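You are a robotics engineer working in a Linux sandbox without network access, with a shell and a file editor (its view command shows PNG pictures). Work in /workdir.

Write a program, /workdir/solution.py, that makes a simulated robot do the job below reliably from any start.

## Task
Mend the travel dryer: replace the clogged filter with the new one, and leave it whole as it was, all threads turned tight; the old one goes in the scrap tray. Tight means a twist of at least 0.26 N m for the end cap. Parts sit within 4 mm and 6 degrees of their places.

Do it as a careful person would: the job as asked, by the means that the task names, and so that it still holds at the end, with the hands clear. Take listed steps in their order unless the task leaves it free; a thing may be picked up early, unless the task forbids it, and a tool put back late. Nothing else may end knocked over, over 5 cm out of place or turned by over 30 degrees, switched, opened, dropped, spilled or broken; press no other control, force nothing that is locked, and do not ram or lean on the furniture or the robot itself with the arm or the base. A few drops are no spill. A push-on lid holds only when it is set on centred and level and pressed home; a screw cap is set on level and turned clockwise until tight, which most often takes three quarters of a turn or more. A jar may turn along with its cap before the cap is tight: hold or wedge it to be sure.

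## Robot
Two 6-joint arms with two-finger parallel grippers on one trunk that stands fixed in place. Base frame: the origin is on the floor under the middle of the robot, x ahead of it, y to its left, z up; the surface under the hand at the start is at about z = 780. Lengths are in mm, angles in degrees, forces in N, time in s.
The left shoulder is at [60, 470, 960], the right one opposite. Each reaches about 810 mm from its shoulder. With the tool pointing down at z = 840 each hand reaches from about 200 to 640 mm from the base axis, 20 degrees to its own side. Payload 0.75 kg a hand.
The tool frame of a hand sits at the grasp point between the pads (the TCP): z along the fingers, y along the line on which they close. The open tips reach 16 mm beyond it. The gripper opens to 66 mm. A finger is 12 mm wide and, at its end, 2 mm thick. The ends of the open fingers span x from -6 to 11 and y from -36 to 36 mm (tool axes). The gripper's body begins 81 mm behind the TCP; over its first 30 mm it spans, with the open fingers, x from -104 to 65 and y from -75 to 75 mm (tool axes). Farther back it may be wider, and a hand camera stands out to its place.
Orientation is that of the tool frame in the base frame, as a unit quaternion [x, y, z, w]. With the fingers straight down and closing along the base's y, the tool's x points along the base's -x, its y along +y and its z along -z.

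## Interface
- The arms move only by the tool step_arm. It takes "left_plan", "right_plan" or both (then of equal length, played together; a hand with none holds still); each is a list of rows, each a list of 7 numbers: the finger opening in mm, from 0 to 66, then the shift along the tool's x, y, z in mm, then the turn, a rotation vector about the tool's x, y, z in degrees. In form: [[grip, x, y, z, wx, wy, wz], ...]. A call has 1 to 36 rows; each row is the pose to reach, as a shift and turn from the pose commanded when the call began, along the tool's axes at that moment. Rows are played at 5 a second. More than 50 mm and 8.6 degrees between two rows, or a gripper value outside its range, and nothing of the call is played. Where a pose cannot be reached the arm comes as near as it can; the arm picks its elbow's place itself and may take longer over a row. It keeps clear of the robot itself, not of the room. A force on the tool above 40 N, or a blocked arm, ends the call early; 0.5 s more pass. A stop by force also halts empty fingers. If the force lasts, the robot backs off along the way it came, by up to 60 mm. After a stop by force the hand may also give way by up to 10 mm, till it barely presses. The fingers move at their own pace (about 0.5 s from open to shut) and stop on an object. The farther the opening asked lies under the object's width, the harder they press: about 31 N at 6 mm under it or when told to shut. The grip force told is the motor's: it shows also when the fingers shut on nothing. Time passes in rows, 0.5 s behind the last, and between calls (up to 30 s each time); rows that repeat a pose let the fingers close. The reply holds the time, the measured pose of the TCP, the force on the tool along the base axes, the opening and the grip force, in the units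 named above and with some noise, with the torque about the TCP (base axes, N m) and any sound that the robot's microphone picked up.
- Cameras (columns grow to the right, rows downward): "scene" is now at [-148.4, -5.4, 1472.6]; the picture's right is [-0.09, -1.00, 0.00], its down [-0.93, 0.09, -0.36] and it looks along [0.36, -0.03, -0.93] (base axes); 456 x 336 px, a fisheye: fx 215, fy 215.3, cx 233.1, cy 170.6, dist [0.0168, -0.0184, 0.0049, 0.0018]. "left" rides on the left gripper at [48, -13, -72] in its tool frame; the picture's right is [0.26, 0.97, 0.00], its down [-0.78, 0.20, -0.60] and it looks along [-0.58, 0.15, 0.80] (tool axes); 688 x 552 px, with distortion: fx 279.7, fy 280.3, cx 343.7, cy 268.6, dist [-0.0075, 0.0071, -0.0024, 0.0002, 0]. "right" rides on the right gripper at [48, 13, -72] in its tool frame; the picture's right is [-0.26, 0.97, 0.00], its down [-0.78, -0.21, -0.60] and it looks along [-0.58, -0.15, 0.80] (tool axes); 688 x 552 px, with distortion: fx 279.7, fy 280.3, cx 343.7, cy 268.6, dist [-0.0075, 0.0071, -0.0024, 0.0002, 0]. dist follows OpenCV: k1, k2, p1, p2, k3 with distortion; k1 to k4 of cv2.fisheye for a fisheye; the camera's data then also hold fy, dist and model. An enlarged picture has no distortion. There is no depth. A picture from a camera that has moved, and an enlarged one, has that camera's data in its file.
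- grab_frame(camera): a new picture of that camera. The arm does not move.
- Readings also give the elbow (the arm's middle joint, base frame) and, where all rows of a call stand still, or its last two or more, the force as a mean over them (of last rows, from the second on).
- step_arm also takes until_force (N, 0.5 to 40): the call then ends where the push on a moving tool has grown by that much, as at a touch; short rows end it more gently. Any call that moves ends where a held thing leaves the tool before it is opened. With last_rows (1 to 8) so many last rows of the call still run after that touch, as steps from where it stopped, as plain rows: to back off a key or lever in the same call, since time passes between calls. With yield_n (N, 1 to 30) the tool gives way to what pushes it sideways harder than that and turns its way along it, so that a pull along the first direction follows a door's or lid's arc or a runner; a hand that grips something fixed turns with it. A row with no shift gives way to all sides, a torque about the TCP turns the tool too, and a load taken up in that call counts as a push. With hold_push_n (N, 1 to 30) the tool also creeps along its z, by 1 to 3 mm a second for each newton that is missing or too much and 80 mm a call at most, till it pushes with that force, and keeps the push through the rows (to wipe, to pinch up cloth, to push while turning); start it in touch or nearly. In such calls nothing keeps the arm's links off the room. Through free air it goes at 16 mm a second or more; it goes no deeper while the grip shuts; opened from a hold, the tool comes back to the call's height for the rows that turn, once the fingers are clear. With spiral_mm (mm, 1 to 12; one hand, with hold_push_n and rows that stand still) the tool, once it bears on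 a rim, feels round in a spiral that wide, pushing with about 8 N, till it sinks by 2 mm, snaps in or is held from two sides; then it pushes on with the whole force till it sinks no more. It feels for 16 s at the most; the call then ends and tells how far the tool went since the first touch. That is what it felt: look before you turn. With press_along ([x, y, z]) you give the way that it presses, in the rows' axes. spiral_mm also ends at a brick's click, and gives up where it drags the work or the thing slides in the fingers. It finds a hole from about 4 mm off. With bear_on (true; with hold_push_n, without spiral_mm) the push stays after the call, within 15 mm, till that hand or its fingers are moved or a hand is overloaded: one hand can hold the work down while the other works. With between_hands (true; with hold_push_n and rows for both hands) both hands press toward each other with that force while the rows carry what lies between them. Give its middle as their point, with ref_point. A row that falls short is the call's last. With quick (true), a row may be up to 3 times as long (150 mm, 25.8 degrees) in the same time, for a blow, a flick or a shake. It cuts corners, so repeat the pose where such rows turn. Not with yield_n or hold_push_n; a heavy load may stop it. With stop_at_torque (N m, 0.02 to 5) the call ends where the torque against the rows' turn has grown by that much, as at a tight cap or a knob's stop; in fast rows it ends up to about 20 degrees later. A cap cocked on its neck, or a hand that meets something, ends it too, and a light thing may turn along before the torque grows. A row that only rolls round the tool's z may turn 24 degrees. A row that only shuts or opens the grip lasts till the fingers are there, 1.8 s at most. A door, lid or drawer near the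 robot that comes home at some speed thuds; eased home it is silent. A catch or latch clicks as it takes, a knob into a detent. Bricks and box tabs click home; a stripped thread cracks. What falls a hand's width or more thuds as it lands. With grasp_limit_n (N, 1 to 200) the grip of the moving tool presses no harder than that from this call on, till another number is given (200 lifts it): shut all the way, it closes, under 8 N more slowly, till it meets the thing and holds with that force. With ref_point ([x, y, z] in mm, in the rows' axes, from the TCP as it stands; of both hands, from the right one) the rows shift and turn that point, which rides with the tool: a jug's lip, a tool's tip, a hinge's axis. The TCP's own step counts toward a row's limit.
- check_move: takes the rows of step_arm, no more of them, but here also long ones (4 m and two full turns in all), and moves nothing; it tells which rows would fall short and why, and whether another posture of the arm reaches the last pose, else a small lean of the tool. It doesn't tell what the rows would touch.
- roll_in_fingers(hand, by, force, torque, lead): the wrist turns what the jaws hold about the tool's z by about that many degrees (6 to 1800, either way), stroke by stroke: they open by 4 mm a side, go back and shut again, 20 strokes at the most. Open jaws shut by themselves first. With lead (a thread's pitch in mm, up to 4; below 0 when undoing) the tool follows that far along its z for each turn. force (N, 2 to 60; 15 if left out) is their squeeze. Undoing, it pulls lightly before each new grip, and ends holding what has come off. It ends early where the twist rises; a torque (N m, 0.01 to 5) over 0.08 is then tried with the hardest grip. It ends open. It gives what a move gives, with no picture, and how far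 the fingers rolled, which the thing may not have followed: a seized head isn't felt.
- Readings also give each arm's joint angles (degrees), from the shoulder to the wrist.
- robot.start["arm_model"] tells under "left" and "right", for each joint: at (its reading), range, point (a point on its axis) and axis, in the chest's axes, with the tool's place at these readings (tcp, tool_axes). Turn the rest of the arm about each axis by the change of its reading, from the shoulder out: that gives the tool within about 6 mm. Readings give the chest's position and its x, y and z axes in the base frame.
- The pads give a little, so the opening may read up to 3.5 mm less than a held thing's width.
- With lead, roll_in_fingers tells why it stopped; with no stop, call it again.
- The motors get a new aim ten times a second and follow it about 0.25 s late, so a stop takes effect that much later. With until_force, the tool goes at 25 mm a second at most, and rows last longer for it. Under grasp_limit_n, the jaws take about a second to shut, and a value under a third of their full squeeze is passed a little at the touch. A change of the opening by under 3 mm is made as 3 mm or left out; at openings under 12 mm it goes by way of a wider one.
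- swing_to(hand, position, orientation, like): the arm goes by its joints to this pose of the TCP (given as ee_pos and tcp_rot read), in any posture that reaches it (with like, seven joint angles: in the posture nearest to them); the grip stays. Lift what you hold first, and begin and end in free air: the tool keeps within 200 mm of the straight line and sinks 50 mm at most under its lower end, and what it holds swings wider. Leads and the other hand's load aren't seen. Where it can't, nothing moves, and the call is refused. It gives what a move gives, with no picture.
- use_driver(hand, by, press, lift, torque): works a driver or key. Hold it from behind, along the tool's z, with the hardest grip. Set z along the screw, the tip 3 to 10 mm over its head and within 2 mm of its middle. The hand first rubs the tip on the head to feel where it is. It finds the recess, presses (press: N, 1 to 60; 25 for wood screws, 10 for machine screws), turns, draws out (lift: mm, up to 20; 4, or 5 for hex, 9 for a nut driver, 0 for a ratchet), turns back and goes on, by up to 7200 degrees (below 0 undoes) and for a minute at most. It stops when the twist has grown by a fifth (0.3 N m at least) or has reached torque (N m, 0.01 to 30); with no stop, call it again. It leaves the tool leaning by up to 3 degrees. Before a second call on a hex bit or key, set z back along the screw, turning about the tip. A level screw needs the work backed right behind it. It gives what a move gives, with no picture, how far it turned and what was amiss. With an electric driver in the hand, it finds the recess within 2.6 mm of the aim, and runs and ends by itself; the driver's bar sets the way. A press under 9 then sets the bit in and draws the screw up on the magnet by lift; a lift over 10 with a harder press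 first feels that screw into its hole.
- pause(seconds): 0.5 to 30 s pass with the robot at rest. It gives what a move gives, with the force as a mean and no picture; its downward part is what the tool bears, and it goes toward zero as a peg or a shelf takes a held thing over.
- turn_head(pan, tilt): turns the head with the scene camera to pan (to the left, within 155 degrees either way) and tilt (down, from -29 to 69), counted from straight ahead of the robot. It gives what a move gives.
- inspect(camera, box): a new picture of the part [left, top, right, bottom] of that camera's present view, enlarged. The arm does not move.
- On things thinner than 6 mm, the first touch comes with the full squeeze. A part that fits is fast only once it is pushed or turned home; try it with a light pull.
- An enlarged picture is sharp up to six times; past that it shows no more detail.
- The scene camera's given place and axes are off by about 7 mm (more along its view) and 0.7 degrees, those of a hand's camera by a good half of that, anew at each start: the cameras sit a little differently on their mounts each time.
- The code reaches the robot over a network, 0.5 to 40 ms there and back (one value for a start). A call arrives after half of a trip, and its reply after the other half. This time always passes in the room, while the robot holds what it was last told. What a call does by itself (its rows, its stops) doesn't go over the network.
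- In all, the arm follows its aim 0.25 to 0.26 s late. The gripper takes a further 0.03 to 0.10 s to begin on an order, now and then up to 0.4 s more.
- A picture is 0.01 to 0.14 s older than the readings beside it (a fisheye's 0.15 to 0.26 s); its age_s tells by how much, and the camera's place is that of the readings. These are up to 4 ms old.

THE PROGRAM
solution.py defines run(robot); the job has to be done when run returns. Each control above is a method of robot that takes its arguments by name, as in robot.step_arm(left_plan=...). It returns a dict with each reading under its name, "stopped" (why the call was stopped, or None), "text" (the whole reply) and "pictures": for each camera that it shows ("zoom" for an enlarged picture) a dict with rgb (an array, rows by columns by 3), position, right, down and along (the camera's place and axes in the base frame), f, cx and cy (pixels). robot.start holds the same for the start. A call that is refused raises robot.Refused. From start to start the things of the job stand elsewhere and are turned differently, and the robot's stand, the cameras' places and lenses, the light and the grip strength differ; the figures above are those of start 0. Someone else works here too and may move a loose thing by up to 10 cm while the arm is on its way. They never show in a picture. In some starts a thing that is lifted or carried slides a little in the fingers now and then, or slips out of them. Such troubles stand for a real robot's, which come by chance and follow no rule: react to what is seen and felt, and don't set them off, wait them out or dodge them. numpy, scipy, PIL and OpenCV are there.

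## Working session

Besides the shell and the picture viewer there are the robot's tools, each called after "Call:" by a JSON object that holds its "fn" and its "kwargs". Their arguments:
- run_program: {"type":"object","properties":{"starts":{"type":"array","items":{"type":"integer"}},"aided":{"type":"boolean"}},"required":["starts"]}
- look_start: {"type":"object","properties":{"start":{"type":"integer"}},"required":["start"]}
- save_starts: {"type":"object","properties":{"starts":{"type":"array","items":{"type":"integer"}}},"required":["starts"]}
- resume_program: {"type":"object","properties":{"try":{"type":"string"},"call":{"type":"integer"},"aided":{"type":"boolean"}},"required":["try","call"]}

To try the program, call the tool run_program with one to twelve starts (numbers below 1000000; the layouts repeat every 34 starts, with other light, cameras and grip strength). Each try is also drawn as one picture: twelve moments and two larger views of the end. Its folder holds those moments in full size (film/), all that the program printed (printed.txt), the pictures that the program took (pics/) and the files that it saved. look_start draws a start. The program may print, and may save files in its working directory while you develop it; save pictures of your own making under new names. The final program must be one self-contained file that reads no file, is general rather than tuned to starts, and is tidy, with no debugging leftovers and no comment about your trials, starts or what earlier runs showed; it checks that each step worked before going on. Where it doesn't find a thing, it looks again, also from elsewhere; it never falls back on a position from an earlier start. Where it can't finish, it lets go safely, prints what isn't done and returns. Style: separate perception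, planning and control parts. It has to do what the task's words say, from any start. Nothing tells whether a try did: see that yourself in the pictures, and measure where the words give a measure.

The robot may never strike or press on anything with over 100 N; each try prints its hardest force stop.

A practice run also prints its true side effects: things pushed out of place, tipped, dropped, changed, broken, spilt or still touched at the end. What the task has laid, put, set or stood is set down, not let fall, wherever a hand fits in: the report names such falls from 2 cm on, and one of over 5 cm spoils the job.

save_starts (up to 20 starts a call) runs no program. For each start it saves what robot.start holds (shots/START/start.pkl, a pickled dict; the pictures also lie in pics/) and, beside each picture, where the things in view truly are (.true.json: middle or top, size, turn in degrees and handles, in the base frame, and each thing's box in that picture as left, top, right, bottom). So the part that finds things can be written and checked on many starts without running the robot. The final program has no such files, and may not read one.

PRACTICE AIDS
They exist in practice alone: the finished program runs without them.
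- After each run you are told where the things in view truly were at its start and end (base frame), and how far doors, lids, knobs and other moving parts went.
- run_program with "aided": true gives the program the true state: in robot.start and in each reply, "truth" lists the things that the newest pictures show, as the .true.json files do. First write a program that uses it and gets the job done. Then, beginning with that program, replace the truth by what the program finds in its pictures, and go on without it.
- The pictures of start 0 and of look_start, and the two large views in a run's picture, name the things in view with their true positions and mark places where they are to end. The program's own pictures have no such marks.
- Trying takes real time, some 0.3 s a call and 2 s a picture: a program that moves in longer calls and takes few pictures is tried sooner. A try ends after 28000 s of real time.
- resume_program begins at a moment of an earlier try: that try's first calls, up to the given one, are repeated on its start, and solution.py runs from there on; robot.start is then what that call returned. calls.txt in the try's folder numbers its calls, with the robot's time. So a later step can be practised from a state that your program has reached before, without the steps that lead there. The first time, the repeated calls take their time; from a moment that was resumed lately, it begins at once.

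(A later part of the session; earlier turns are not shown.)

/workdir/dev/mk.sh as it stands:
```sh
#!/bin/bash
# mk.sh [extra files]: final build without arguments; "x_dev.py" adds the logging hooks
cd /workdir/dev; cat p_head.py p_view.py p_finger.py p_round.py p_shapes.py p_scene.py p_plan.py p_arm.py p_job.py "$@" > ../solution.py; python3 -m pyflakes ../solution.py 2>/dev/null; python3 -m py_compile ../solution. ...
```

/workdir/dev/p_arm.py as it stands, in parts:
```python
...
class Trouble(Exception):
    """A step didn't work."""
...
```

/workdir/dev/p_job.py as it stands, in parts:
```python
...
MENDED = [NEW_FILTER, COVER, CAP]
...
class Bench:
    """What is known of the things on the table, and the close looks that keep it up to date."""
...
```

```bash
cd /workdir; python3 dev/sum.py '058_*'; grep -h in_tray runs/058_*/dev.txt | grep True; grep -h -A3 'back_off' runs/058_*/dev.txt | cut -c1-190
```

```text
058_start240 l0/155 l0/155 on: (0.6,0.1) (0.9,-0.6) (0.1,29.4) Mz 0.45 F8@333 q: sear0.67 size0.62 on0.61 drye0.49 cap0.64 held0.61 part0.00 off? T tt 1
      240 RAISED take Trouble("the mesh cover isn't where it was") cap[287,352,788]/-52/0 cov[450,155,792]/-55/0 old[326,-213,795]/-133/0 new[316,73,931]/-90/0 dry[324,13,872]/-83/0
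058_start241 r20/55 r16/60 on: (0.4,0.2) (1.,-0.6) (2.,30.7) Mz 0.58 F15@356 q: sear0.83 size0.52 on0.63 drye0.35 cap0.68 held0.63 part0.69 off? T tt 1
058_start251 l0/155 l0/155 on: (0.2,-0.1) (1.1,-0.8) (0.1,29.9) Mz 0.66 F9@ 57 q: sear0.84 size0.54 on0.68 drye0.48 cap0.70 held0.68 part0.73 off? T tt 1
      155 ! stopped in row 1 (right hand): the held thing left the tool
058_start252 l0/155 l0/155 on: (0.4,0.) (0.7,-0.5) (0.1,29.7) Mz 0.47 F9@341 q: sear0.80 size0.51 on0.60 drye0.44 cap0.62 held0.59 part0.66 off? T tt 1
058_start261 l0/155 l0/155 on: (1.1,-0.1) (1.1,-0.5) (0.3,30.1) Mz 0.41 F9@304 q: sear0.83 size0.51 on0.65 drye0.51 cap0.67 held0.59 part0.67 off? T tt 1
058_start262 l0/155 l12/60 on: (0.2,0.2) (1.1,-0.4) (0.2,30.5) Mz 0.5 F12@ 58 q: sear0.82 size0.60 on0.65 drye0.48 cap0.70 held0.60 part0.67 off? T tt 1
183  in_tray True 3 [317.0, -214.0, 793.0] [326.0, -213.0, 795.0]
215  in_tray True 5 [351.0, -303.0, 793.0] [349.0, -304.0, 795.0]
185  in_tray True 10 [310.0, -228.0, 793.0] [313.0, -235.0, 795.0]
179  in_tray True 4 [369.0, -235.0, 793.0] [374.0, -236.0, 795.0]
171  in_tray True 4 [297.0, -257.0, 793.0] [300.0, -255.0, 795.0]
193  in_tray True 1 [409.0, -125.0, 793.0] [409.0, -129.0, 795.0]
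 44  back_off l t75 [298.   95.6 957.1] F [4.1, -4.7, 0.2] M [0.12, 0.07, -0.02] w 66.1 0.1 sw-153 
 53  creep True err [ 0.1  0.5 -3.5] 0.2 l t84 [320.9  78.1 961.7] F [-1.9, 1.9, -1.0] M [-0.09, -0.1, 0.01] w 66.1 0.0 sw-155
 54  grip 40.0 l t85 [320.9  78.2 961.7] F [-2.8, 1.9, 0.3] M [-0.1, -0.06, 0.02] w 55.3 32.9 sw-155 cap[316,73,953]/-133/0 cov[3
 55   spin 310.1 l t93 [321.4  77.  963.5] F [0.2, 0.5, 0.4] M [0.03, 0.19, -0.04] w 55.3 33.1 sw154 
--
369  back_off l t522 [312.6 106.4 959.5] F [1.9, -4.9, 0.6] M [0.07, 0.1, 0.04] w 65.9 0.0 sw153 
379  creep True err [ 0.4  0.1 -1.2] 0.2 l t532 [321.1  77.3 964.3] F [1.0, -0.5, 1.4] M [0.11, 0.08, 0.02] w 65.9 0.0 sw155
380  grip 25.0 l t533 [321.3  77.3 963.9] F [0.5, -0.8, 5.5] M [0.0, 0.03, 0.02] w 55.4 22.6 sw155 cap[316,73,954]/-66/0 cov[31
381   spin -310.1 l t541 [322.   77.4 962.3] F [-0.7, 2.1, 2.4] M [-0.22, 0.16, 0.05] w 55.4 22.4 sw-155 
--
390  back_off l t555 [303.1  98.9 953.2] F [3.4, -5.3, -0.1] M [0.1, 0.09, 0.01] w 66.1 0.1 sw11 
399  creep True err [-0.1  0.7 -3.7] 0.4 l t564 [319.7  79.5 959.4] F [-1.5, 4.4, -1.9] M [-0.11, -0.05, -0.01] w 66.1 0.0 sw10
400  grip 40.0 l t565 [319.7  79.3 959.4] F [-3.3, 2.5, -0.5] M [-0.17, -0.07, 0.01] w 55.8 33.0 sw10 cap[316,73,952]/-78/0 cov[31
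400  > tighten left Stance(side='left', lean=0, swivel=0.0)
--
409  back_off l t574 [305.3 104.6 951.4] F [2.1, -4.6, 0.8] M [0.13, 0.03, 0.02] w 65.9 0.1 sw-1 
413  #71 sizeup_dryer q0.62 [320.6  79.2 920. ] d [0.1 0.7 0. ] tilt [0.  0.1] tool [-46.3  -0.9 107.3] [0.1 0.5]
413  tilt [-0.2 -1.8  0. ]
413  #71 see_on q0.70 [320.6  79.2 944.1] d [ 0.   0.  24.1] tilt [0.1 0.2] tool [-46.3  -1.   83.3] [0.2 0.7]
--
410  back_off r t597 [431.1 -75.8 957.8] F [5.5, 5.2, 0.1] M [-0.1, 0.07, 0.01] w 66.1 0.0 sw11 
420  creep True err [ 0.5 -0.7 -0.6] 0.4 r t606 [445.8 -51.7 965.2] F [1.8, 1.2, 1.5] M [-0.12, 0.09, 0.02] w 66.1 0.1 sw10
421  grip 40.0 r t608 [445.4 -51.2 965. ] F [0.4, 1.4, 6.1] M [-0.11, 0.03, -0.01] w 55.9 33.2 sw10 cap[446,-45,952]/-117/0 cov[
421  > tighten right Stance(side='right', lean=16, swivel=0.0)
--
426  back_off r t613 [427.8 -74.5 950.6] F [5.0, 5.5, 0.8] M [-0.09, 0.07, 0.01] w 65.7 0.1 sw6 
430  #74 sizeup_dryer q0.68 [448.1 -50.9 922.7] d [ 1.1 -3.6  2.7] tilt [ 0. -0.] tool [-20.5  -2.2 110.3] [-0.4 15.8]
430  tilt [-3.  -0.5  0. ]
430  #74 see_on q0.87 [447.9 -51.1 946.9] d [-0.1 -0.2 24.2] tilt [-0.1  0.1] tool [-27.   -2.3  87. ] [-0.3 16. ]
--
 37  back_off l t62 [333.3  46.2 966.8] F [3.3, -6.8, 1.0] M [0.11, 0.07, 0.0] w 65.7 0.1 sw-153 
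 46  creep True err [ 0.6  0.7 -2. ] 0.2 l t71 [357.8  28.4 964. ] F [1.9, -2.0, 1.9] M [0.07, 0.04, 0.01] w 65.7 0.0 sw-155
 47  grip 40.0 l t72 [357.6  28.2 964. ] F [-0.3, 0.6, 1.7] M [0.15, 0.0, 0.01] w 55.5 32.6 sw-155 cap[356,26,953]/-138/0 cov[3
 48   spin 309.8 l t80 [356.9  27.3 965.5] F [1.2, -2.9, 5.4] M [0.13, 0.0, -0.07] w 55.5 32.7 sw154 
--
 57  back_off l t102 [333.1  44.3 956.2] F [5.3, -7.4, 1.1] M [0.12, 0.06, -0.03] w 66.0 0.0 sw-153 
 66  creep True err [ 0.8  0.4 -0.7] 0.2 l t111 [358.5  27.8 968.7] F [0.1, -1.2, 2.3] M [0.13, 0.06, -0.05] w 66.0 0.0 sw-155
 67  grip 40.0 l t112 [358.   27.3 968.5] F [-2.2, 2.6, 1.1] M [-0.11, -0.11, 0.0] w 55.8 32.7 sw-155 cap[356,26,957]/119/0 cov[35
 68   spin 309.9 l t120 [356.7  26.1 969.7] F [-0.8, 2.1, 2.0] M [-0.18, -0.09, -0.01] w 55.8 32.3 sw155 
--
335  back_off l t458 [350.5  56.8 959.9] F [5.0, -5.8, 1.1] M [0.11, 0.02, 0.01] w 65.7 0.0 sw153 
344  creep True err [ 0.2 -0.5 -0.8] 0.2 l t467 [358.   27.  967.3] F [1.1, -2.8, 2.2] M [0.11, 0.06, 0.0] w 65.7 0.0 sw155
345  grip 25.0 l t469 [357.8  27.3 965.8] F [0.2, 1.2, 0.9] M [-0.04, -0.06, 0.02] w 55.2 22.9 sw155 cap[356,26,955]/-125/0 cov[3
346   spin -309.8 l t476 [358.4  28.3 964.1] F [0.2, 0.3, -0.4] M [-0.08, -0.01, 0.03] w 55.2 22.8 sw-155 
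--
366  back_off l t511 [341.4  52.2 952.6] F [4.2, -6.2, 0.3] M [0.13, 0.04, -0.02] w 66.0 0.0 sw6 
370  #62 sizeup_dryer q0.70 [354.4  28.4 921.4] d [-1.5 -0.1  1.4] tilt [0.  0.1] tool [-49.2  -0.5 100.8] [ 0.1 -0.2]
370  tilt [ 0.1 -0.8  0. ]
370  #62 see_on q0.77 [354.3  28.4 945.6] d [-0.   0.1 24.1] tilt [0.2 0.2] tool [-48.9  -0.5  76.7] [0.1 0.1]
--
 53  back_off l t95 [354.4  57.  957.7] F [5.1, -6.1, -0.2] M [0.09, 0.11, -0.02] w 66.0 0.0 sw-153 
 60  creep True err [ 0.1  0.  -0.5] 0.3 l t102 [381.2  41.6 968.8] F [3.6, -4.5, 1.7] M [0.05, 0.08, -0.01] w 66.0 0.1 sw-155
 61  grip 40.0 l t103 [381.   41.7 968.2] F [4.2, -5.9, 4.9] M [0.14, 0.12, -0.01] w 55.6 32.6 sw-155 cap[380,42,957]/149/0 cov[37
 62   spin 310.2 l t111 [379.9  42.8 970.2] F [-3.4, 3.6, -1.9] M [-0.08, -0.06, -0.02] w 55.6 33.0 sw155 
--
323  back_off l t441 [373.1  71.5 960.9] F [4.8, -6.9, 0.2] M [0.09, 0.06, -0.01] w 65.6 0.0 sw154 
330  creep True err [-0.2 -0.2 -0.5] 0.3 l t448 [380.2  42.  969.3] F [3.1, -5.1, 2.0] M [0.11, 0.02, 0.0] w 65.6 0.1 sw155
331  grip 25.0 l t449 [380.5  42.1 967.6] F [3.6, -3.2, 0.5] M [0.07, -0.07, 0.0] w 55.6 22.9 sw155 cap[380,43,957]/-146/0 cov[3
332   spin -309.9 l t457 [380.6  42.6 966.7] F [3.8, -5.1, 2.3] M [0.21, 0.08, 0.0] w 55.6 23.2 sw-155 
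--
341  back_off l t478 [370.7  69.1 959. ] F [5.4, -7.0, 1.5] M [0.08, 0.06, 0.0] w 65.6 0.1 sw154 
348  creep True err [-1.1 -0.2 -2.1] 0.5 l t485 [379.4  40.9 964.2] F [4.0, -6.3, 1.4] M [0.07, 0.09, 0.0] w 65.6 0.0 sw155
349  grip 25.0 l t486 [379.7  41.2 964.2] F [4.2, -4.4, 0.0] M [-0.03, -0.02, 0.0] w 56.0 22.8 sw155 cap[379,42,954]/-45/0 cov[38
350   spin -310.0 l t494 [380.4  42.2 962.6] F [-0.7, 1.2, -0.2] M [-0.08, 0.0, 0.03] w 56.0 22.8 sw-154 
--
364  back_off l t512 [362.8  65.  956. ] F [5.5, -6.9, 0.8] M [0.04, 0.07, 0.01] w 65.6 0.1 sw6 
368  #62 sizeup_dryer q0.60 [379.2  41.8 921.6] d [-0.3 -0.6  1.6] tilt [-0.1  0.1] tool [-49.8  -0.1 100.5] [ 0.2 -0.3]
368  tilt [-0.1 -0.1  0. ]
368  #62 see_on q0.65 [379.2  41.8 945.7] d [-0.   0.1 24.1] tilt [-0.   0.1] tool [-49.6  -0.1  76.4] [ 0.3 -0.2]
--
 48  back_off l t91 [330.9  46.  969.9] F [3.7, -6.1, 1.3] M [0.09, 0.07, 0.01] w 66.0 0.1 sw-154 
 55  creep True err [0.  0.6 0.4] 0.2 l t98 [352.6  29.5 971.3] F [2.0, -4.1, 1.2] M [0.01, 0.03, 0.01] w 66.0 0.0 sw-155
 56  grip 40.0 l t99 [352.1  29.6 971.5] F [-3.2, 2.4, -0.7] M [-0.17, -0.15, 0.03] w 55.9 23.1 sw-155 cap[353,31,957]/91/0 cov[352
 57   spin 309.9 l t107 [352.5  28.7 972.5] F [0.7, -1.0, 1.5] M [0.01, 0.03, 0.0] w 55.9 23.0 sw155 
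--
316  back_off l t429 [343.5  59.4 962. ] F [4.8, -7.4, 0.3] M [0.11, 0.05, 0.0] w 66.0 0.1 sw153 
324  creep True err [-0.8 -0.3 -0.2] 0.2 l t437 [350.7  27.8 971.7] F [2.3, -3.1, 2.5] M [0.1, 0.05, 0.0] w 66.0 0.1 sw155
325  grip 25.0 l t438 [350.9  28.  971.6] F [-0.9, 0.6, 0.8] M [0.02, 0.01, -0.02] w 55.8 22.9 sw155 cap[352,30,957]/165/0 cov[35
326   spin -310.1 l t446 [351.2  29.  970. ] F [-2.6, 4.6, 0.6] M [-0.3, -0.03, 0.06] w 55.8 22.7 sw-155 
--
350  back_off l t494 [334.   52.5 956.5] F [4.0, -5.6, 0.8] M [0.08, 0.06, 0.0] w 65.6 0.0 sw6 
354  #62 sizeup_dryer q0.63 [352.5  30.8 922.4] d [2.6 0.6 2.4] tilt [0.1 0.1] tool [-48.5   4.  105.3] [0.1 0.3]
354  tilt [1.5 0.8 0. ]
354  #62 see_on q0.78 [352.5  30.8 946.4] d [ 0. -0. 24.] tilt [0.1 0.1] tool [-48.4   4.1  81.3] [0.1 0.5]
--
 38  back_off l t58 [427.8  87.9 951. ] F [6.3, -5.9, 0.3] M [0.06, 0.09, -0.03] w 66.0 0.0 sw-154 
 45  creep True err [ 0.2 -0.  -1.3] 0.3 l t65 [455.8  75.4 965.6] F [1.3, -1.9, 1.1] M [-0.08, -0.04, 0.03] w 66.0 0.1 sw-155
 46  grip 40.0 l t66 [456.   75.4 965.5] F [3.9, -3.4, 4.6] M [0.03, 0.15, -0.02] w 55.6 32.6 sw-155 cap[457,79,952]/-147/0 cov[4
 47   spin 25.0 l t68 [455.6  76.5 965.7] F [-0.5, 1.8, 0.8] M [0.09, 0.02, -0.03] w 55.6 33.1 sw-130 
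--
 62  back_off l t110 [427.8  87.7 961. ] F [6.8, -5.6, 1.6] M [0.04, 0.09, -0.01] w 66.0 0.0 sw-153 
 69  creep True err [-0.3 -0.3 -2.4] 0.1 l t117 [455.   75.7 970. ] F [5.3, -5.2, 2.9] M [0.05, 0.1, 0.01] w 66.0 0.0 sw-155
 70  grip 40.0 l t118 [455.   75.7 970. ] F [6.9, -6.3, 2.0] M [-0.14, 0.23, -0.03] w 55.4 32.7 sw-155 cap[457,79,957]/59/0 cov[457
 71   spin 309.9 l t126 [454.8  75.9 977.6] F [-6.2, 5.2, -1.9] M [-0.04, -0.08, 0.0] w 55.4 33.1 sw155 
--
409  back_off l t588 [431.4  95.5 958.5] F [3.9, -4.7, -0.1] M [0.07, 0.08, -0.02] w 65.7 0.0 sw8 
413  #68 sizeup_dryer q0.63 [454.4  77.4 925.7] d [-0.1  0.1  5.7] tilt [-0.  0.] tool [-28.5   1.5 108. ] [-0.4 12. ]
413  tilt [4.5 2.8 0. ]
413  #68 see_on q0.73 [454.2  77.5 949.8] d [-0.2  0.1 24.2] tilt [0.1 0.2] tool [-33.4   1.3  84.3] [-0.4 12.2]
```

```bash
cd /workdir; grep -B12 -A16 'left the tool' runs/058_start251/dev.txt | cut -c1-210
```

```text
132 > scrap_filter
132  in_tray False 263 [311.0, -232.0, 793.0] [355.0, 26.0, 931.0]
132  > take clogged filter Stance(side='right', lean=20, swivel=0.0)
138   #23 sizeup_dryer q0.63 [360.4  31.8 921.1] d [4.4 3.5 1.1] tilt [-0.5 -2.9] tool [-15.3  -2.5 112.7] [ 2.6 19.4]
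138   tilt [2.8 1.1 0. ]
141   #24 sizeup_dryer q0.64 [354.9  33.5 920.9] d [-0.3  0.8  0.9] tilt [ 0.3 -0. ] tool [-12.4   1.4 112.2] [-0.1 19.8]
141   tilt [2.7 1.3 0. ]
141   #24 see_on q0.77 [354.9  33.6 920.8] d [-0.   0.2 -0.1] tilt [ 0.3 -0. ] tool [-13.    1.6 112.3] [-0.2 19.5]
147   creep True err [-1.3  0.1 -1.3] 0.4 r t229 [352.   30.5 966.9] F [0.3, 1.8, 1.5] M [-0.12, 0.16, -0.02] w 66.0 0.0 sw-0
148   #25 see_dryer q0.55 [352.   34.3 920.6] d [-2.9  1.2 -0.1] tilt [ 0. -0.] tool [13.1  1.9 44.5] [ 0.1 20.3]
148   #25 see_on q0.74 [351.9  34.3 920.6] d [-0.1  0.1 -0. ] tilt [0.1 0.1] tool [13.   1.9 44.6] [-0.1 20.3]
154   creep True err [-0.3 -0.6 -5.5] 0.3 r t236 [350.1  31.  938.5] F [2.1, 2.0, 1.1] M [-0.08, 0.05, -0.03] w 66.0 0.1 sw-0
155    ! stopped in row 1 (right hand): the held thing left the tool; the commanded pose is now the measured one
155   grip 15.0 r t237 [349.5  31.  939.2] F [0.1, 1.5, 0.5] M [-0.04, 0.0, -0.01] w 44.3 11.8 sw-0 cap[283,321,788]/-64/0 cov[3
155   > lift right
164    creep True err [0.8 0.5 0.1] 0.3 r t245 [350.3  31.5 976.9] F [4.3, 6.4, -0.3] M [-0.13, 0.08, 0.0] w 44.0 13.2 sw-0
166    #26 see_held q0.89 [352.4  34.1 990.4] d [ 0.1 -0.2  0.1] tilt [ 0.3 -0.4] tool [ 2.5 -0.2 18.8] [ 0.3 19.5]
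166   < lift  cap[283,321,788]/-64/0 cov[396,355,792]/-72/0 old[355,26,1000]/-78/0 new[323,192,799]/-93/0 dry[366,-34,872]/-80/0
166  < take right 
166  > hover right [ 302.1 -223.7  784. ]
169   #27 see_held q0.85 [ 302.2 -224.8  830.7] d [-0.2  0.  -0.1] tilt [ 0.5 -0.2] tool [ 2.7 -0.1 18.8] [ 0.2 19.6]
169  < hover Stance(side='right', lean=19.482722248766784, swivel=-30) 
170  #28 follow_tray [ 302.1 -223.7  784. ] [ 308.1 -220.7  784. ]
170  > set_down right Stance(side='right', lean=19.482722248766784, swivel=-30) [ 308.1 -220.7  784. ]
172    ! stopped in row 8 (right hand): the force on the tool changed by as much as was asked; the commanded pose now lies on the row's line, as far along as the tool got
173    ! stopped in row 3 (right hand): the force on the tool changed by as much as was asked; the commanded pose now lies on the row's line, as far along as the tool got
173   touch_down 50.0 4.0 r t257 [ 306.1 -221.4  804.5] F [1.4, 0.9, 2.4] M [0.17, -0.01, 0.01] w 44.0 13.2 sw-31 
177   #29 see_part q0.86 [ 310.7 -220.   786.2] d [0.9 0.5 0.4] tilt [1.7 0.3] tool [11.4  4.8 63.2] [-2.5 18.2]
177  < set_down  cap[283,321,788]/-64/0 cov[396,355,792]/-72/0 old[313,-235,795]/-122/0 new[323,192,799]/-93/0 dry[366,-34,872]/-80/0
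```

```bash
cd /workdir; cat > dev/y16.py <<'EOF'

_st = Bench.see_tray; _k = [0, 0]
def _see_tray(self, arm):
    r = _st(self, arm); _k[0] += 1
    return r + [105, 0, -4] if _k[0] == 1 else r
Bench.see_tray = _see_tray
_sc = Bench.see_cap
def _see_cap(self, arm, cap):
    _k[1] += 1
    if _k[1] == 2 or (self.fitted == MENDED and len(_k) == 2 and not _k.append(1)): raise Trouble("injected")
    return _sc(self, arm, cap)
Bench.see_cap = _see_cap
EOF
dev/mk.sh x_dev.py y16.py
```

```text
(no output)
```

Call:
{"fn": "run_program", "kwargs": {"starts": [274,285,275], "aided": true}}

```text
start 274: the program ran to its end; ended at 680 s after 495 calls; force stops 0; side effects: none; picture: runs/059_start274/film.png
truly, at the start (base frame, mm): dryer stand middle [321.0, 34.0, 838.0], turned -83.0 degrees; cordless travel dryer middle [323.0, 14.0, 872.0], turned -83.0 degrees; new filter middle [316.0, 223.0, 799.0], turned -76.0 degrees; mesh cover middle [316.0, 73.0, 932.0], turned -83.0 degrees; end cap middle [316.0, 73.0, 952.0], turned -83.0 degrees; scrap tray top [319.0, -218.0, 784.0], turned -89.0 degrees; filter board middle [316.0, 223.0, 784.0], turned -76.0 degrees; scrap tray middle [319.0, -218.0, 793.0], turned -89.0 degrees
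truly, at the end (base frame, mm): dryer stand middle [321.0, 34.0, 838.0], turned -83.0 degrees; cordless travel dryer middle [323.0, 13.0, 872.0], turned -83.0 degrees; new filter middle [315.0, 73.0, 931.0], turned -86.0 degrees; mesh cover middle [316.0, 73.0, 932.0], turned -80.0 degrees; end cap middle [315.0, 73.0, 952.0], turned -88.0 degrees; clogged filter middle [322.0, -218.0, 795.0], turned -134.0 degrees; scrap tray top [319.0, -218.0, 784.0], turned -89.0 degrees; filter board middle [316.0, 223.0, 784.0], turned -76.0 degrees; scrap tray middle [319.0, -218.0, 793.0], turned -89.0 degrees; tail comb middle [245.0, -570.0, 759.0], turned -82.0 degrees; hairbrush middle [563.0, 486.0, 796.0], turned 9.0 degrees; hairbrush middle [574.0, 340.0, 796.0], turned 1.0 degrees; hair clump middle [635.0, 498.0, 816.0]; hair clump middle [646.0, 342.0, 814.0]
Trouble: injected.
Trouble: the clogged filter stands beside the scrap tray.
Trouble: the mesh cover isn't where it was.
Trouble: injected.
The dryer is mended.

start 285: the program ran to its end; ended at 708 s after 528 calls; force stops 0; side effects: none; picture: runs/059_start285/film.png
truly, at the start (base frame, mm): dryer stand middle [362.0, -13.0, 838.0], turned -81.0 degrees; cordless travel dryer middle [365.0, -33.0, 872.0], turned -81.0 degrees; new filter middle [323.0, 192.0, 799.0], turned -93.0 degrees; mesh cover middle [356.0, 26.0, 932.0], turned -81.0 degrees; end cap middle [356.0, 26.0, 952.0], turned -81.0 degrees; scrap tray top [311.0, -232.0, 784.0], turned -120.0 degrees; filter board middle [323.0, 192.0, 784.0], turned -93.0 degrees; scrap tray middle [311.0, -232.0, 793.0], turned -120.0 degrees; dryer leaflet middle [619.0, -33.0, 913.0], turned -69.0 degrees
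truly, at the end (base frame, mm): dryer stand middle [362.0, -13.0, 838.0], turned -81.0 degrees; cordless travel dryer middle [365.0, -34.0, 872.0], turned -81.0 degrees; new filter middle [355.0, 26.0, 931.0], turned -92.0 degrees; mesh cover middle [355.0, 25.0, 932.0], turned -100.0 degrees; end cap middle [355.0, 26.0, 952.0], turned -82.0 degrees; clogged filter middle [285.0, -231.0, 795.0], turned -55.0 degrees; scrap tray top [285.0, -230.0, 784.0], turned -117.0 degrees; scrap tray middle [285.0, -230.0, 793.0], turned -117.0 degrees; filter board middle [323.0, 192.0, 784.0], turned -93.0 degrees; tail comb middle [245.0, -620.0, 759.0], turned -82.0 degrees; hairbrush middle [563.0, 436.0, 796.0], turned 9.0 degrees; hair clump middle [635.0, 448.0, 816.0]; hairbrush middle [574.0, 290.0, 796.0], turned 1.0 degrees; hair clump middle [646.0, 292.0, 814.0]
truly, parts that move: sideboard top drawer slides from 0 (shut) to 400 (open) mm: 0 at the start, 0 to 0 on the way, 0 at the end
Trouble: injected.
Trouble: the clogged filter stands beside the scrap tray.
Trouble: the fingers don't get round the clogged filter.
Trouble: injected.
The dryer is mended.

start 275: the program ran to its end; ended at 736 s after 521 calls; force stops 0; side effects: none; picture: runs/059_start275/film.png
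truly, at the start (base frame, mm): dryer stand middle [455.0, -83.0, 838.0], turned -77.0 degrees; cordless travel dryer middle [459.0, -103.0, 872.0], turned -77.0 degrees; new filter middle [397.0, 121.0, 799.0], turned -114.0 degrees; mesh cover middle [446.0, -44.0, 932.0], turned -77.0 degrees; end cap middle [446.0, -44.0, 952.0], turned -77.0 degrees; scrap tray top [351.0, -303.0, 784.0], turned -89.0 degrees; filter board middle [397.0, 121.0, 784.0], turned -114.0 degrees; scrap tray middle [351.0, -303.0, 793.0], turned -89.0 degrees
truly, at the end (base frame, mm): dryer stand middle [455.0, -83.0, 838.0], turned -77.0 degrees; cordless travel dryer middle [459.0, -104.0, 872.0], turned -77.0 degrees; mesh cover middle [445.0, -46.0, 932.0], turned -78.0 degrees; end cap middle [445.0, -45.0, 952.0], turned -63.0 degrees; clogged filter middle [354.0, -304.0, 795.0], turned -98.0 degrees; scrap tray top [351.0, -303.0, 784.0], turned -89.0 degrees; scrap tray middle [351.0, -303.0, 793.0], turned -89.0 degrees; filter board middle [397.0, 121.0, 784.0], turned -114.0 degrees; tail comb middle [295.0, -670.0, 759.0], turned -82.0 degrees; hairbrush middle [613.0, 386.0, 796.0], turned 9.0 degrees; sideboard top drawer middle [442.0, 352.0, 640.0], slid to 0.0 (shut 0.0, open 400.0)
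truly, parts that move: sideboard top drawer slides from 0 (shut) to 400 (open) mm: 0 at the start, 0 to 0 on the way, 0 at the end; sideboard right door turns from 0 (shut) to 88 (open) degrees: 0 at the start, 0 to 0 on the way, 0 at the end
Trouble: injected.
Trouble: the clogged filter stands beside the scrap tray.
Trouble: injected.
The dryer is mended.
```

```bash
cd /workdir; dev/mk.sh x_dev.py
```

```text
(no output)
```

Call:
{"fn": "run_program", "kwargs": {"starts": [300,301,302,303,304,305,306,307,310,311,312,313], "aided": true}}

```text
start 300: the program ran to its end; ended at 2834 s after 1611 calls; force stops 0; side effects: none; picture: runs/060_start300/film.png
truly, at the start (base frame, mm): dryer stand middle [293.0, 76.0, 838.0], turned -88.0 degrees; cordless travel dryer middle [294.0, 55.0, 872.0], turned -88.0 degrees; new filter middle [292.0, 281.0, 799.0], turned -83.0 degrees; mesh cover middle [292.0, 116.0, 932.0], turned -88.0 degrees; end cap middle [292.0, 116.0, 952.0], turned -88.0 degrees; scrap tray top [313.0, -133.0, 784.0], turned -68.0 degrees; filter board middle [292.0, 281.0, 784.0], turned -83.0 degrees; tail comb middle [245.0, -520.0, 759.0], turned -82.0 degrees
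truly, at the end (base frame, mm): dryer stand middle [293.0, 76.0, 838.0], turned -88.0 degrees; cordless travel dryer middle [294.0, 54.0, 872.0], turned -88.0 degrees; new filter middle [292.0, 281.0, 799.0], turned -83.0 degrees; mesh cover middle [513.0, 229.0, 792.0], turned -154.0 degrees; end cap middle [310.0, 420.0, 788.0], turned -37.0 degrees; clogged filter middle [292.0, 115.0, 931.0], turned -87.0 degrees; scrap tray top [313.0, -133.0, 784.0], turned -68.0 degrees; filter board middle [292.0, 281.0, 784.0], turned -83.0 degrees; tail comb middle [245.0, -520.0, 759.0], turned -82.0 degrees; scrap tray middle [313.0, -133.0, 793.0], turned -68.0 degrees; hairbrush middle [574.0, 390.0, 796.0], turned 1.0 degrees; hairbrush middle [563.0, 536.0, 796.0], turned 9.0 degrees; hair clump middle [646.0, 392.0, 814.0]; sideboard top drawer middle [392.0, 502.0, 640.0], slid to 0.0 (shut 0.0, open 400.0); hair clump middle [635.0, 548.0, 816.0]
truly, parts that move: sideboard top drawer slides from 0 (shut) to 400 (open) mm: 0 at the start, 0 to 0 on the way, 0 at the end
Trouble: the left arm was stopped: stopped in row 4 (left hand): the held thing left the tool; the commanded pose is now the measured one.
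Trouble: the mesh cover isn't found.
Trouble: the mesh cover isn't found.
Trouble: the mesh cover isn't found.
Trouble: the mesh cover isn't found.
Trouble: the mesh cover isn't found.
Trouble: the mesh cover isn't found.
Trouble: the mesh cover isn't found.
Trouble: the mesh cover isn't found.
Trouble: the mesh cover isn't found.
Trouble: the mesh cover isn't found.
Trouble: the mesh cover isn't found.
Not done: the clogged filter isn't in the scrap tray; the new filter isn't fitted; the mesh cover isn't fitted; the end cap isn't fitted; the end cap isn't tight.

start 301: the program ran to its end; ended at 522 s after 370 calls; force stops 0; side effects: none; picture: runs/060_start301/film.png
truly, at the start (base frame, mm): dryer stand middle [338.0, 107.0, 838.0], turned -49.0 degrees; cordless travel dryer middle [352.0, 92.0, 872.0], turned -49.0 degrees; new filter middle [328.0, 283.0, 799.0], turned -70.0 degrees; mesh cover middle [312.0, 138.0, 932.0], turned -49.0 degrees; end cap middle [312.0, 138.0, 952.0], turned -49.0 degrees; scrap tray top [298.0, -115.0, 784.0], turned -72.0 degrees; scrap tray middle [298.0, -115.0, 793.0], turned -72.0 degrees; filter board middle [328.0, 283.0, 784.0], turned -70.0 degrees; dryer leaflet middle [623.0, 9.0, 913.0], turned -97.0 degrees
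truly, at the end (base frame, mm): dryer stand middle [338.0, 107.0, 838.0], turned -49.0 degrees; cordless travel dryer middle [352.0, 91.0, 872.0], turned -50.0 degrees; mesh cover middle [313.0, 138.0, 932.0], turned -47.0 degrees; end cap middle [313.0, 137.0, 952.0], turned -53.0 degrees; clogged filter middle [299.0, -123.0, 795.0], turned -63.0 degrees; scrap tray top [298.0, -115.0, 784.0], turned -72.0 degrees; filter board middle [328.0, 283.0, 784.0], turned -70.0 degrees; tail comb middle [245.0, -520.0, 759.0], turned -82.0 degrees; scrap tray middle [298.0, -115.0, 793.0], turned -72.0 degrees; hairbrush middle [574.0, 390.0, 796.0], turned 1.0 degrees; hairbrush middle [563.0, 536.0, 796.0], turned 9.0 degrees; hair clump middle [646.0, 392.0, 814.0]; sideboard top drawer middle [392.0, 502.0, 640.0], slid to 0.0 (shut 0.0, open 400.0); hair clump middle [635.0, 548.0, 816.0]
truly, parts that move: sideboard top drawer slides from 0 (shut) to 400 (open) mm: 0 at the start, 0 to 0 on the way, 0 at the end
Trouble: the end cap doesn't come to stand.
The dryer is mended.

start 302: the program ran to its end; ended at 505 s after 357 calls; force stops 0; side effects: none; picture: runs/060_start302/film.png
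truly, at the start (base frame, mm): dryer stand middle [455.0, 70.0, 838.0], turned -55.0 degrees; cordless travel dryer middle [467.0, 53.0, 872.0], turned -55.0 degrees; new filter middle [421.0, 272.0, 799.0], turned -116.0 degrees; mesh cover middle [432.0, 102.0, 932.0], turned -55.0 degrees; end cap middle [432.0, 102.0, 952.0], turned -55.0 degrees; scrap tray top [420.0, -155.0, 784.0], turned -85.0 degrees; filter board middle [421.0, 272.0, 784.0], turned -116.0 degrees; scrap tray middle [420.0, -155.0, 793.0], turned -85.0 degrees
truly, at the end (base frame, mm): dryer stand middle [455.0, 70.0, 838.0], turned -55.0 degrees; cordless travel dryer middle [467.0, 52.0, 872.0], turned -55.0 degrees; mesh cover middle [433.0, 102.0, 932.0], turned -55.0 degrees; end cap middle [432.0, 102.0, 952.0], turned -73.0 degrees; clogged filter middle [414.0, -149.0, 795.0], turned -73.0 degrees; scrap tray top [418.0, -154.0, 784.0], turned -86.0 degrees; filter board middle [421.0, 272.0, 784.0], turned -116.0 degrees; tail comb middle [345.0, -520.0, 759.0], turned -82.0 degrees; scrap tray middle [418.0, -154.0, 793.0], turned -86.0 degrees
truly, parts that move: sideboard top drawer slides from 0 (shut) to 400 (open) mm: 0 at the start, 0 to 0 on the way, 0 at the end; sideboard middle drawer slides from 0 (shut) to 400 (open) mm: 0 at the start, 0 to 0 on the way, 0 at the end; sideboard right door turns from 0 (shut) to 88 (open) degrees: 0 at the start, 0 to 0 on the way, 0 at the end
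The dryer is mended.

start 303: the program ran to its end; ended at 612 s after 402 calls; force stops 0; side effects: none; picture: runs/060_start303/film.png
truly, at the start (base frame, mm): dryer stand middle [439.0, 54.0, 838.0], turned -117.0 degrees; cordless travel dryer middle [430.0, 35.0, 872.0], turned -117.0 degrees; new filter middle [340.0, 222.0, 799.0], turned -89.0 degrees; mesh cover middle [457.0, 89.0, 932.0], turned -117.0 degrees; end cap middle [457.0, 89.0, 952.0], turned -117.0 degrees; scrap tray top [351.0, -179.0, 784.0], turned -126.0 degrees; scrap tray middle [351.0, -179.0, 793.0], turned -126.0 degrees; filter board middle [340.0, 222.0, 784.0], turned -89.0 degrees
truly, at the end (base frame, mm): dryer stand middle [440.0, 54.0, 838.0], turned -117.0 degrees; cordless travel dryer middle [430.0, 35.0, 872.0], turned -117.0 degrees; new filter middle [456.0, 89.0, 931.0], turned -86.0 degrees; mesh cover middle [455.0, 88.0, 932.0], turned -115.0 degrees; end cap middle [457.0, 89.0, 952.0], turned -94.0 degrees; clogged filter middle [343.0, -181.0, 795.0], turned -152.0 degrees; scrap tray top [351.0, -179.0, 784.0], turned -126.0 degrees; filter board middle [340.0, 222.0, 784.0], turned -89.0 degrees; scrap tray middle [351.0, -179.0, 793.0], turned -126.0 degrees; tail comb middle [295.0, -570.0, 759.0], turned -82.0 degrees
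truly, parts that move: sideboard top drawer slides from 0 (shut) to 400 (open) mm: 0 at the start, 0 to 0 on the way, 0 at the end; sideboard right door turns from 0 (shut) to 88 (open) degrees: 0 at the start, 0 to 0 on the way, 0 at the end
The dryer is mended.

start 304: the program ran to its end; ended at 496 s after 356 calls; force stops 0; side effects: none; picture: runs/060_start304/film.png
truly, at the start (base frame, mm): dryer stand middle [340.0, 108.0, 838.0], turned -57.0 degrees; cordless travel dryer middle [351.0, 90.0, 872.0], turned -57.0 degrees; new filter middle [340.0, 290.0, 799.0], turned -82.0 degrees; mesh cover middle [318.0, 141.0, 932.0], turned -57.0 degrees; end cap middle [318.0, 141.0, 952.0], turned -57.0 degrees; scrap tray top [340.0, -122.0, 784.0], turned -87.0 degrees; filter board middle [340.0, 290.0, 784.0], turned -82.0 degrees; tail comb middle [245.0, -520.0, 759.0], turned -82.0 degrees; hairbrush middle [574.0, 390.0, 796.0], turned 1.0 degrees; hair clump middle [646.0, 392.0, 814.0]
truly, at the end (base frame, mm): dryer stand middle [340.0, 108.0, 838.0], turned -57.0 degrees; cordless travel dryer middle [351.0, 90.0, 872.0], turned -57.0 degrees; mesh cover middle [319.0, 140.0, 932.0], turned -56.0 degrees; end cap middle [318.0, 141.0, 952.0], turned -63.0 degrees; clogged filter middle [344.0, -126.0, 795.0], turned -72.0 degrees; scrap tray top [340.0, -122.0, 784.0], turned -87.0 degrees; filter board middle [340.0, 290.0, 784.0], turned -82.0 degrees; tail comb middle [245.0, -520.0, 759.0], turned -82.0 degrees; scrap tray middle [340.0, -122.0, 793.0], turned -87.0 degrees; hairbrush middle [574.0, 390.0, 796.0], turned 1.0 degrees; hairbrush middle [563.0, 536.0, 796.0], turned 9.0 degrees; hair clump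 middle [646.0, 392.0, 814.0]; sideboard top drawer middle [392.0, 502.0, 640.0], slid to 0.0 (shut 0.0, open 400.0); hair clump middle [635.0, 548.0, 816.0]
truly, parts that move: sideboard top drawer slides from 0 (shut) to 400 (open) mm: 0 at the start, 0 to 0 on the way, 0 at the end
The dryer is mended.

start 305: the program ran to its end; ended at 600 s after 410 calls; force stops 0; side effects: none; picture: runs/060_start305/film.png
truly, at the start (base frame, mm): dryer stand middle [378.0, 72.0, 838.0], turned -43.0 degrees; cordless travel dryer middle [393.0, 58.0, 872.0], turned -43.0 degrees; new filter middle [284.0, 274.0, 799.0], turned -96.0 degrees; mesh cover middle [349.0, 100.0, 932.0], turned -43.0 degrees; end cap middle [349.0, 99.0, 952.0], turned -43.0 degrees; scrap tray top [332.0, -118.0, 784.0], turned -90.0 degrees; scrap tray middle [332.0, -118.0, 793.0], turned -90.0 degrees; filter board middle [284.0, 274.0, 784.0], turned -96.0 degrees; hairbrush middle [574.0, 390.0, 796.0], turned 1.0 degrees; hair clump middle [646.0, 392.0, 814.0]; dryer leaflet middle [674.0, 44.0, 913.0], turned -101.0 degrees
truly, at the end (base frame, mm): dryer stand middle [378.0, 72.0, 838.0], turned -43.0 degrees; cordless travel dryer middle [393.0, 57.0, 872.0], turned -44.0 degrees; mesh cover middle [350.0, 98.0, 932.0], turned -60.0 degrees; end cap middle [349.0, 99.0, 952.0], turned 70.0 degrees; clogged filter middle [331.0, -117.0, 795.0], turned -54.0 degrees; scrap tray top [332.0, -118.0, 784.0], turned -90.0 degrees; filter board middle [284.0, 274.0, 784.0], turned -96.0 degrees; tail comb middle [245.0, -520.0, 759.0], turned -82.0 degrees; scrap tray middle [332.0, -118.0, 793.0], turned -90.0 degrees; hairbrush middle [574.0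, 390.0, 796.0], turned 1.0 degrees; hairbrush middle [563.0, 536.0, 796.0], turned 9.0 degrees; hair clump middle [646.0, 392.0, 814.0]; sideboard top drawer middle [392.0, 502.0, 640.0], slid to 0.0 (shut 0.0, open 400.0); hair clump middle [635.0, 548.0, 816.0]
truly, parts that move: sideboard top drawer slides from 0 (shut) to 400 (open) mm: 0 at the start, 0 to 0 on the way, 0 at the end
Trouble: the left arm was stopped: stopped in row 5 (left hand): the held thing left the tool; the commanded pose is now the measured one.
The dryer is mended.

start 306: the program ran to its end; ended at 527 s after 364 calls; force stops 0; side effects: none; picture: runs/060_start306/film.png
truly, at the start (base frame, mm): dryer stand middle [355.0, -51.0, 838.0], turned -71.0 degrees; cordless travel dryer middle [362.0, -71.0, 872.0], turned -71.0 degrees; new filter middle [347.0, 134.0, 799.0], turned -103.0 degrees; mesh cover middle [341.0, -14.0, 932.0], turned -71.0 degrees; end cap middle [341.0, -14.0, 952.0], turned -71.0 degrees; scrap tray top [322.0, -291.0, 784.0], turned -104.0 degrees; filter board middle [347.0, 134.0, 784.0], turned -103.0 degrees; scrap tray middle [322.0, -291.0, 793.0], turned -104.0 degrees; dryer leaflet middle [605.0, -74.0, 913.0], turned -77.0 degrees
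truly, at the end (base frame, mm): dryer stand middle [355.0, -51.0, 838.0], turned -71.0 degrees; cordless travel dryer middle [361.0, -71.0, 872.0], turned -71.0 degrees; mesh cover middle [343.0, -14.0, 932.0], turned -72.0 degrees; end cap middle [342.0, -14.0, 952.0], turned -77.0 degrees; clogged filter middle [324.0, -291.0, 795.0], turned -126.0 degrees; scrap tray top [322.0, -291.0, 784.0], turned -104.0 degrees; scrap tray middle [322.0, -291.0, 793.0], turned -104.0 degrees; filter board middle [347.0, 134.0, 784.0], turned -103.0 degrees; hairbrush middle [563.0, 386.0, 796.0], turned 9.0 degrees; hair clump middle [635.0, 398.0, 816.0]; tail comb middle [245.0, -670.0, 759.0], turned -82.0 degrees; hairbrush middle [574.0, 240.0, 796.0], turned 1.0 degrees
The dryer is mended.

start 307: the program ran to its end; ended at 637 s after 417 calls; force stops 0; side effects: none; picture: runs/060_start307/film.png
truly, at the start (base frame, mm): dryer stand middle [402.0, -8.0, 838.0], turned -52.0 degrees; cordless travel dryer middle [414.0, -24.0, 872.0], turned -52.0 degrees; new filter middle [357.0, 182.0, 799.0], turned -52.0 degrees; mesh cover middle [377.0, 23.0, 932.0], turned -52.0 degrees; end cap middle [377.0, 23.0, 952.0], turned -52.0 degrees; scrap tray top [365.0, -202.0, 784.0], turned -79.0 degrees; filter board middle [357.0, 182.0, 784.0], turned -52.0 degrees; scrap tray middle [365.0, -202.0, 793.0], turned -79.0 degrees
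truly, at the end (base frame, mm): dryer stand middle [402.0, -9.0, 838.0], turned -52.0 degrees; cordless travel dryer middle [415.0, -25.0, 872.0], turned -52.0 degrees; mesh cover middle [378.0, 21.0, 932.0], turned -53.0 degrees; end cap middle [377.0, 22.0, 952.0], turned -25.0 degrees; clogged filter middle [362.0, -203.0, 795.0], turned -84.0 degrees; scrap tray top [365.0, -202.0, 784.0], turned -79.0 degrees; scrap tray middle [365.0, -202.0, 793.0], turned -79.0 degrees; filter board middle [357.0, 182.0, 784.0], turned -52.0 degrees; tail comb middle [295.0, -620.0, 759.0], turned -82.0 degrees; hairbrush middle [613.0, 436.0, 796.0], turned 9.0 degrees; sideboard top drawer middle [442.0, 402.0, 640.0], slid to 0.0 (shut 0.0, open 400.0)
truly, parts that move: sideboard top drawer slides from 0 (shut) to 400 (open) mm: 0 at the start, 0 to 0 on the way, 0 at the end; sideboard right door turns from 0 (shut) to 88 (open) degrees: 0 at the start, 0 to 0 on the way, 0 at the end
The dryer is mended.

start 310: the program ran to its end; ended at 633 s after 428 calls; force stops 0; side effects: none; picture: runs/060_start310/film.png
truly, at the start (base frame, mm): dryer stand middle [379.0, -30.0, 838.0], turned -82.0 degrees; cordless travel dryer middle [382.0, -50.0, 872.0], turned -82.0 degrees; new filter middle [369.0, 134.0, 799.0], turned -86.0 degrees; mesh cover middle [374.0, 10.0, 932.0], turned -82.0 degrees; end cap middle [374.0, 10.0, 952.0], turned -82.0 degrees; scrap tray top [387.0, -311.0, 784.0], turned -93.0 degrees; filter board middle [369.0, 134.0, 784.0], turned -86.0 degrees; scrap tray middle [387.0, -311.0, 793.0], turned -93.0 degrees; dryer leaflet middle [674.0, -112.0, 913.0], turned -93.0 degrees
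truly, at the end (base frame, mm): dryer stand middle [379.0, -30.0, 838.0], turned -82.0 degrees; cordless travel dryer middle [382.0, -51.0, 872.0], turned -82.0 degrees; mesh cover middle [373.0, 7.0, 932.0], turned -84.0 degrees; end cap middle [374.0, 9.0, 952.0], turned -56.0 degrees; clogged filter middle [383.0, -310.0, 795.0], turned -115.0 degrees; scrap tray top [387.0, -311.0, 784.0], turned -93.0 degrees; scrap tray middle [387.0, -311.0, 793.0], turned -93.0 degrees; filter board middle [369.0, 134.0, 784.0], turned -86.0 degrees; tail comb middle [295.0, -670.0, 759.0], turned -82.0 degrees; hairbrush middle [613.0, 386.0, 796.0], turned 9.0 degrees; sideboard top drawer middle [442.0, 353.0, 640.0], slid to 0.0 (shut 0.0, open 400.0)
truly, parts that move: sideboard top drawer slides from 0 (shut) to 400 (open) mm: 0 at the start, 0 to 0 on the way, 0 at the end; sideboard right door turns from 0 (shut) to 88 (open) degrees: 0 at the start, 0 to 0 on the way, 0 at the end
The dryer is mended.

start 311: the program ran to its end; ended at 501 s after 347 calls; force stops 0; side effects: none; picture: runs/060_start311/film.png
truly, at the start (base frame, mm): dryer stand middle [382.0, 134.0, 838.0], turned -77.0 degrees; cordless travel dryer middle [386.0, 114.0, 872.0], turned -77.0 degrees; new filter middle [379.0, 320.0, 799.0], turned -104.0 degrees; mesh cover middle [373.0, 173.0, 932.0], turned -77.0 degrees; end cap middle [373.0, 173.0, 952.0], turned -77.0 degrees; scrap tray top [355.0, -94.0, 784.0], turned -124.0 degrees; filter board middle [379.0, 320.0, 784.0], turned -104.0 degrees; scrap tray middle [355.0, -94.0, 793.0], turned -124.0 degrees; hairbrush middle [624.0, 440.0, 796.0], turned 1.0 degrees; hair clump middle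 [696.0, 442.0, 814.0]; dryer leaflet middle [651.0, 133.0, 913.0], turned -86.0 degrees; hairbrush middle [613.0, 586.0, 796.0], turned 9.0 degrees; hair clump middle [685.0, 598.0, 816.0]
truly, at the end (base frame, mm): dryer stand middle [382.0, 134.0, 838.0], turned -77.0 degrees; cordless travel dryer middle [387.0, 114.0, 872.0], turned -78.0 degrees; mesh cover middle [373.0, 173.0, 932.0], turned -78.0 degrees; end cap middle [374.0, 173.0, 952.0], turned -83.0 degrees; clogged filter middle [357.0, -97.0, 795.0], turned -112.0 degrees; scrap tray top [355.0, -94.0, 784.0], turned -124.0 degrees; filter board middle [379.0, 320.0, 784.0], turned -104.0 degrees; tail comb middle [295.0, -470.0, 759.0], turned -82.0 degrees; scrap tray middle [355.0, -94.0, 793.0], turned -124.0 degrees
truly, parts that move: sideboard top drawer slides from 0 (shut) to 400 (open) mm: 0 at the start, 0 to 0 on the way, 0 at the end; sideboard right door turns from 0 (shut) to 88 (open) degrees: 0 at the start, 0 to 0 on the way, 0 at the end
The dryer is mended.

start 312: the program ran to its end; ended at 527 s after 368 calls; force stops 0; side effects: none; picture: runs/060_start312/film.png
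truly, at the start (base frame, mm): dryer stand middle [426.0, 126.0, 838.0], turned -107.0 degrees; cordless travel dryer middle [420.0, 106.0, 872.0], turned -107.0 degrees; new filter middle [450.0, 342.0, 799.0], turned -74.0 degrees; mesh cover middle [438.0, 164.0, 932.0], turned -107.0 degrees; end cap middle [438.0, 164.0, 952.0], turned -107.0 degrees; scrap tray top [398.0, -93.0, 784.0], turned -77.0 degrees; scrap tray middle [398.0, -93.0, 793.0], turned -77.0 degrees; filter board middle [450.0, 342.0, 784.0], turned -74.0 degrees
truly, at the end (base frame, mm): dryer stand middle [425.0, 125.0, 838.0], turned -108.0 degrees; cordless travel dryer middle [418.0, 106.0, 872.0], turned -108.0 degrees; mesh cover middle [437.0, 163.0, 932.0], turned -135.0 degrees; end cap middle [436.0, 163.0, 952.0], turned -113.0 degrees; clogged filter middle [399.0, -97.0, 795.0], turned -130.0 degrees; scrap tray top [398.0, -93.0, 784.0], turned -77.0 degrees; filter board middle [450.0, 342.0, 784.0], turned -74.0 degrees; tail comb middle [345.0, -470.0, 759.0], turned -82.0 degrees; scrap tray middle [398.0, -93.0, 793.0], turned -77.0 degrees
truly, parts that move: sideboard top drawer slides from 0 (shut) to 400 (open) mm: 0 at the start, 0 to 0 on the way, 0 at the end; sideboard middle drawer slides from 0 (shut) to 400 (open) mm: 0 at the start, 0 to 0 on the way, 0 at the end; sideboard right door turns from 0 (shut) to 88 (open) degrees: 0 at the start, 0 to 0 on the way, 0 at the end
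The dryer is mended.

start 313: the program ran to its end; ended at 564 s after 410 calls; force stops 0; side effects: none; picture: runs/060_start313/film.png
truly, at the start (base frame, mm): dryer stand middle [408.0, 71.0, 838.0], turned -73.0 degrees; cordless travel dryer middle [414.0, 51.0, 872.0], turned -73.0 degrees; new filter middle [353.0, 279.0, 799.0], turned -103.0 degrees; mesh cover middle [396.0, 109.0, 932.0], turned -73.0 degrees; end cap middle [396.0, 109.0, 952.0], turned -73.0 degrees; scrap tray top [344.0, -144.0, 784.0], turned -79.0 degrees; scrap tray middle [344.0, -144.0, 793.0], turned -79.0 degrees; filter board middle [353.0, 279.0, 784.0], turned -103.0 degrees
truly, at the end (base frame, mm): dryer stand middle [409.0, 71.0, 838.0], turned -73.0 degrees; cordless travel dryer middle [414.0, 51.0, 872.0], turned -73.0 degrees; mesh cover middle [396.0, 108.0, 932.0], turned -77.0 degrees; end cap middle [396.0, 108.0, 952.0], turned -91.0 degrees; clogged filter middle [342.0, -144.0, 795.0], turned -87.0 degrees; scrap tray top [344.0, -144.0, 784.0], turned -79.0 degrees; filter board middle [353.0, 279.0, 784.0], turned -103.0 degrees; tail comb middle [295.0, -520.0, 759.0], turned -82.0 degrees; scrap tray middle [344.0, -144.0, 793.0], turned -79.0 degrees
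truly, parts that move: sideboard top drawer slides from 0 (shut) to 400 (open) mm: 0 at the start, 0 to 0 on the way, 0 at the end; sideboard right door turns from 0 (shut) to 88 (open) degrees: 0 at the start, 0 to 0 on the way, 0 at the end
The dryer is mended.
```

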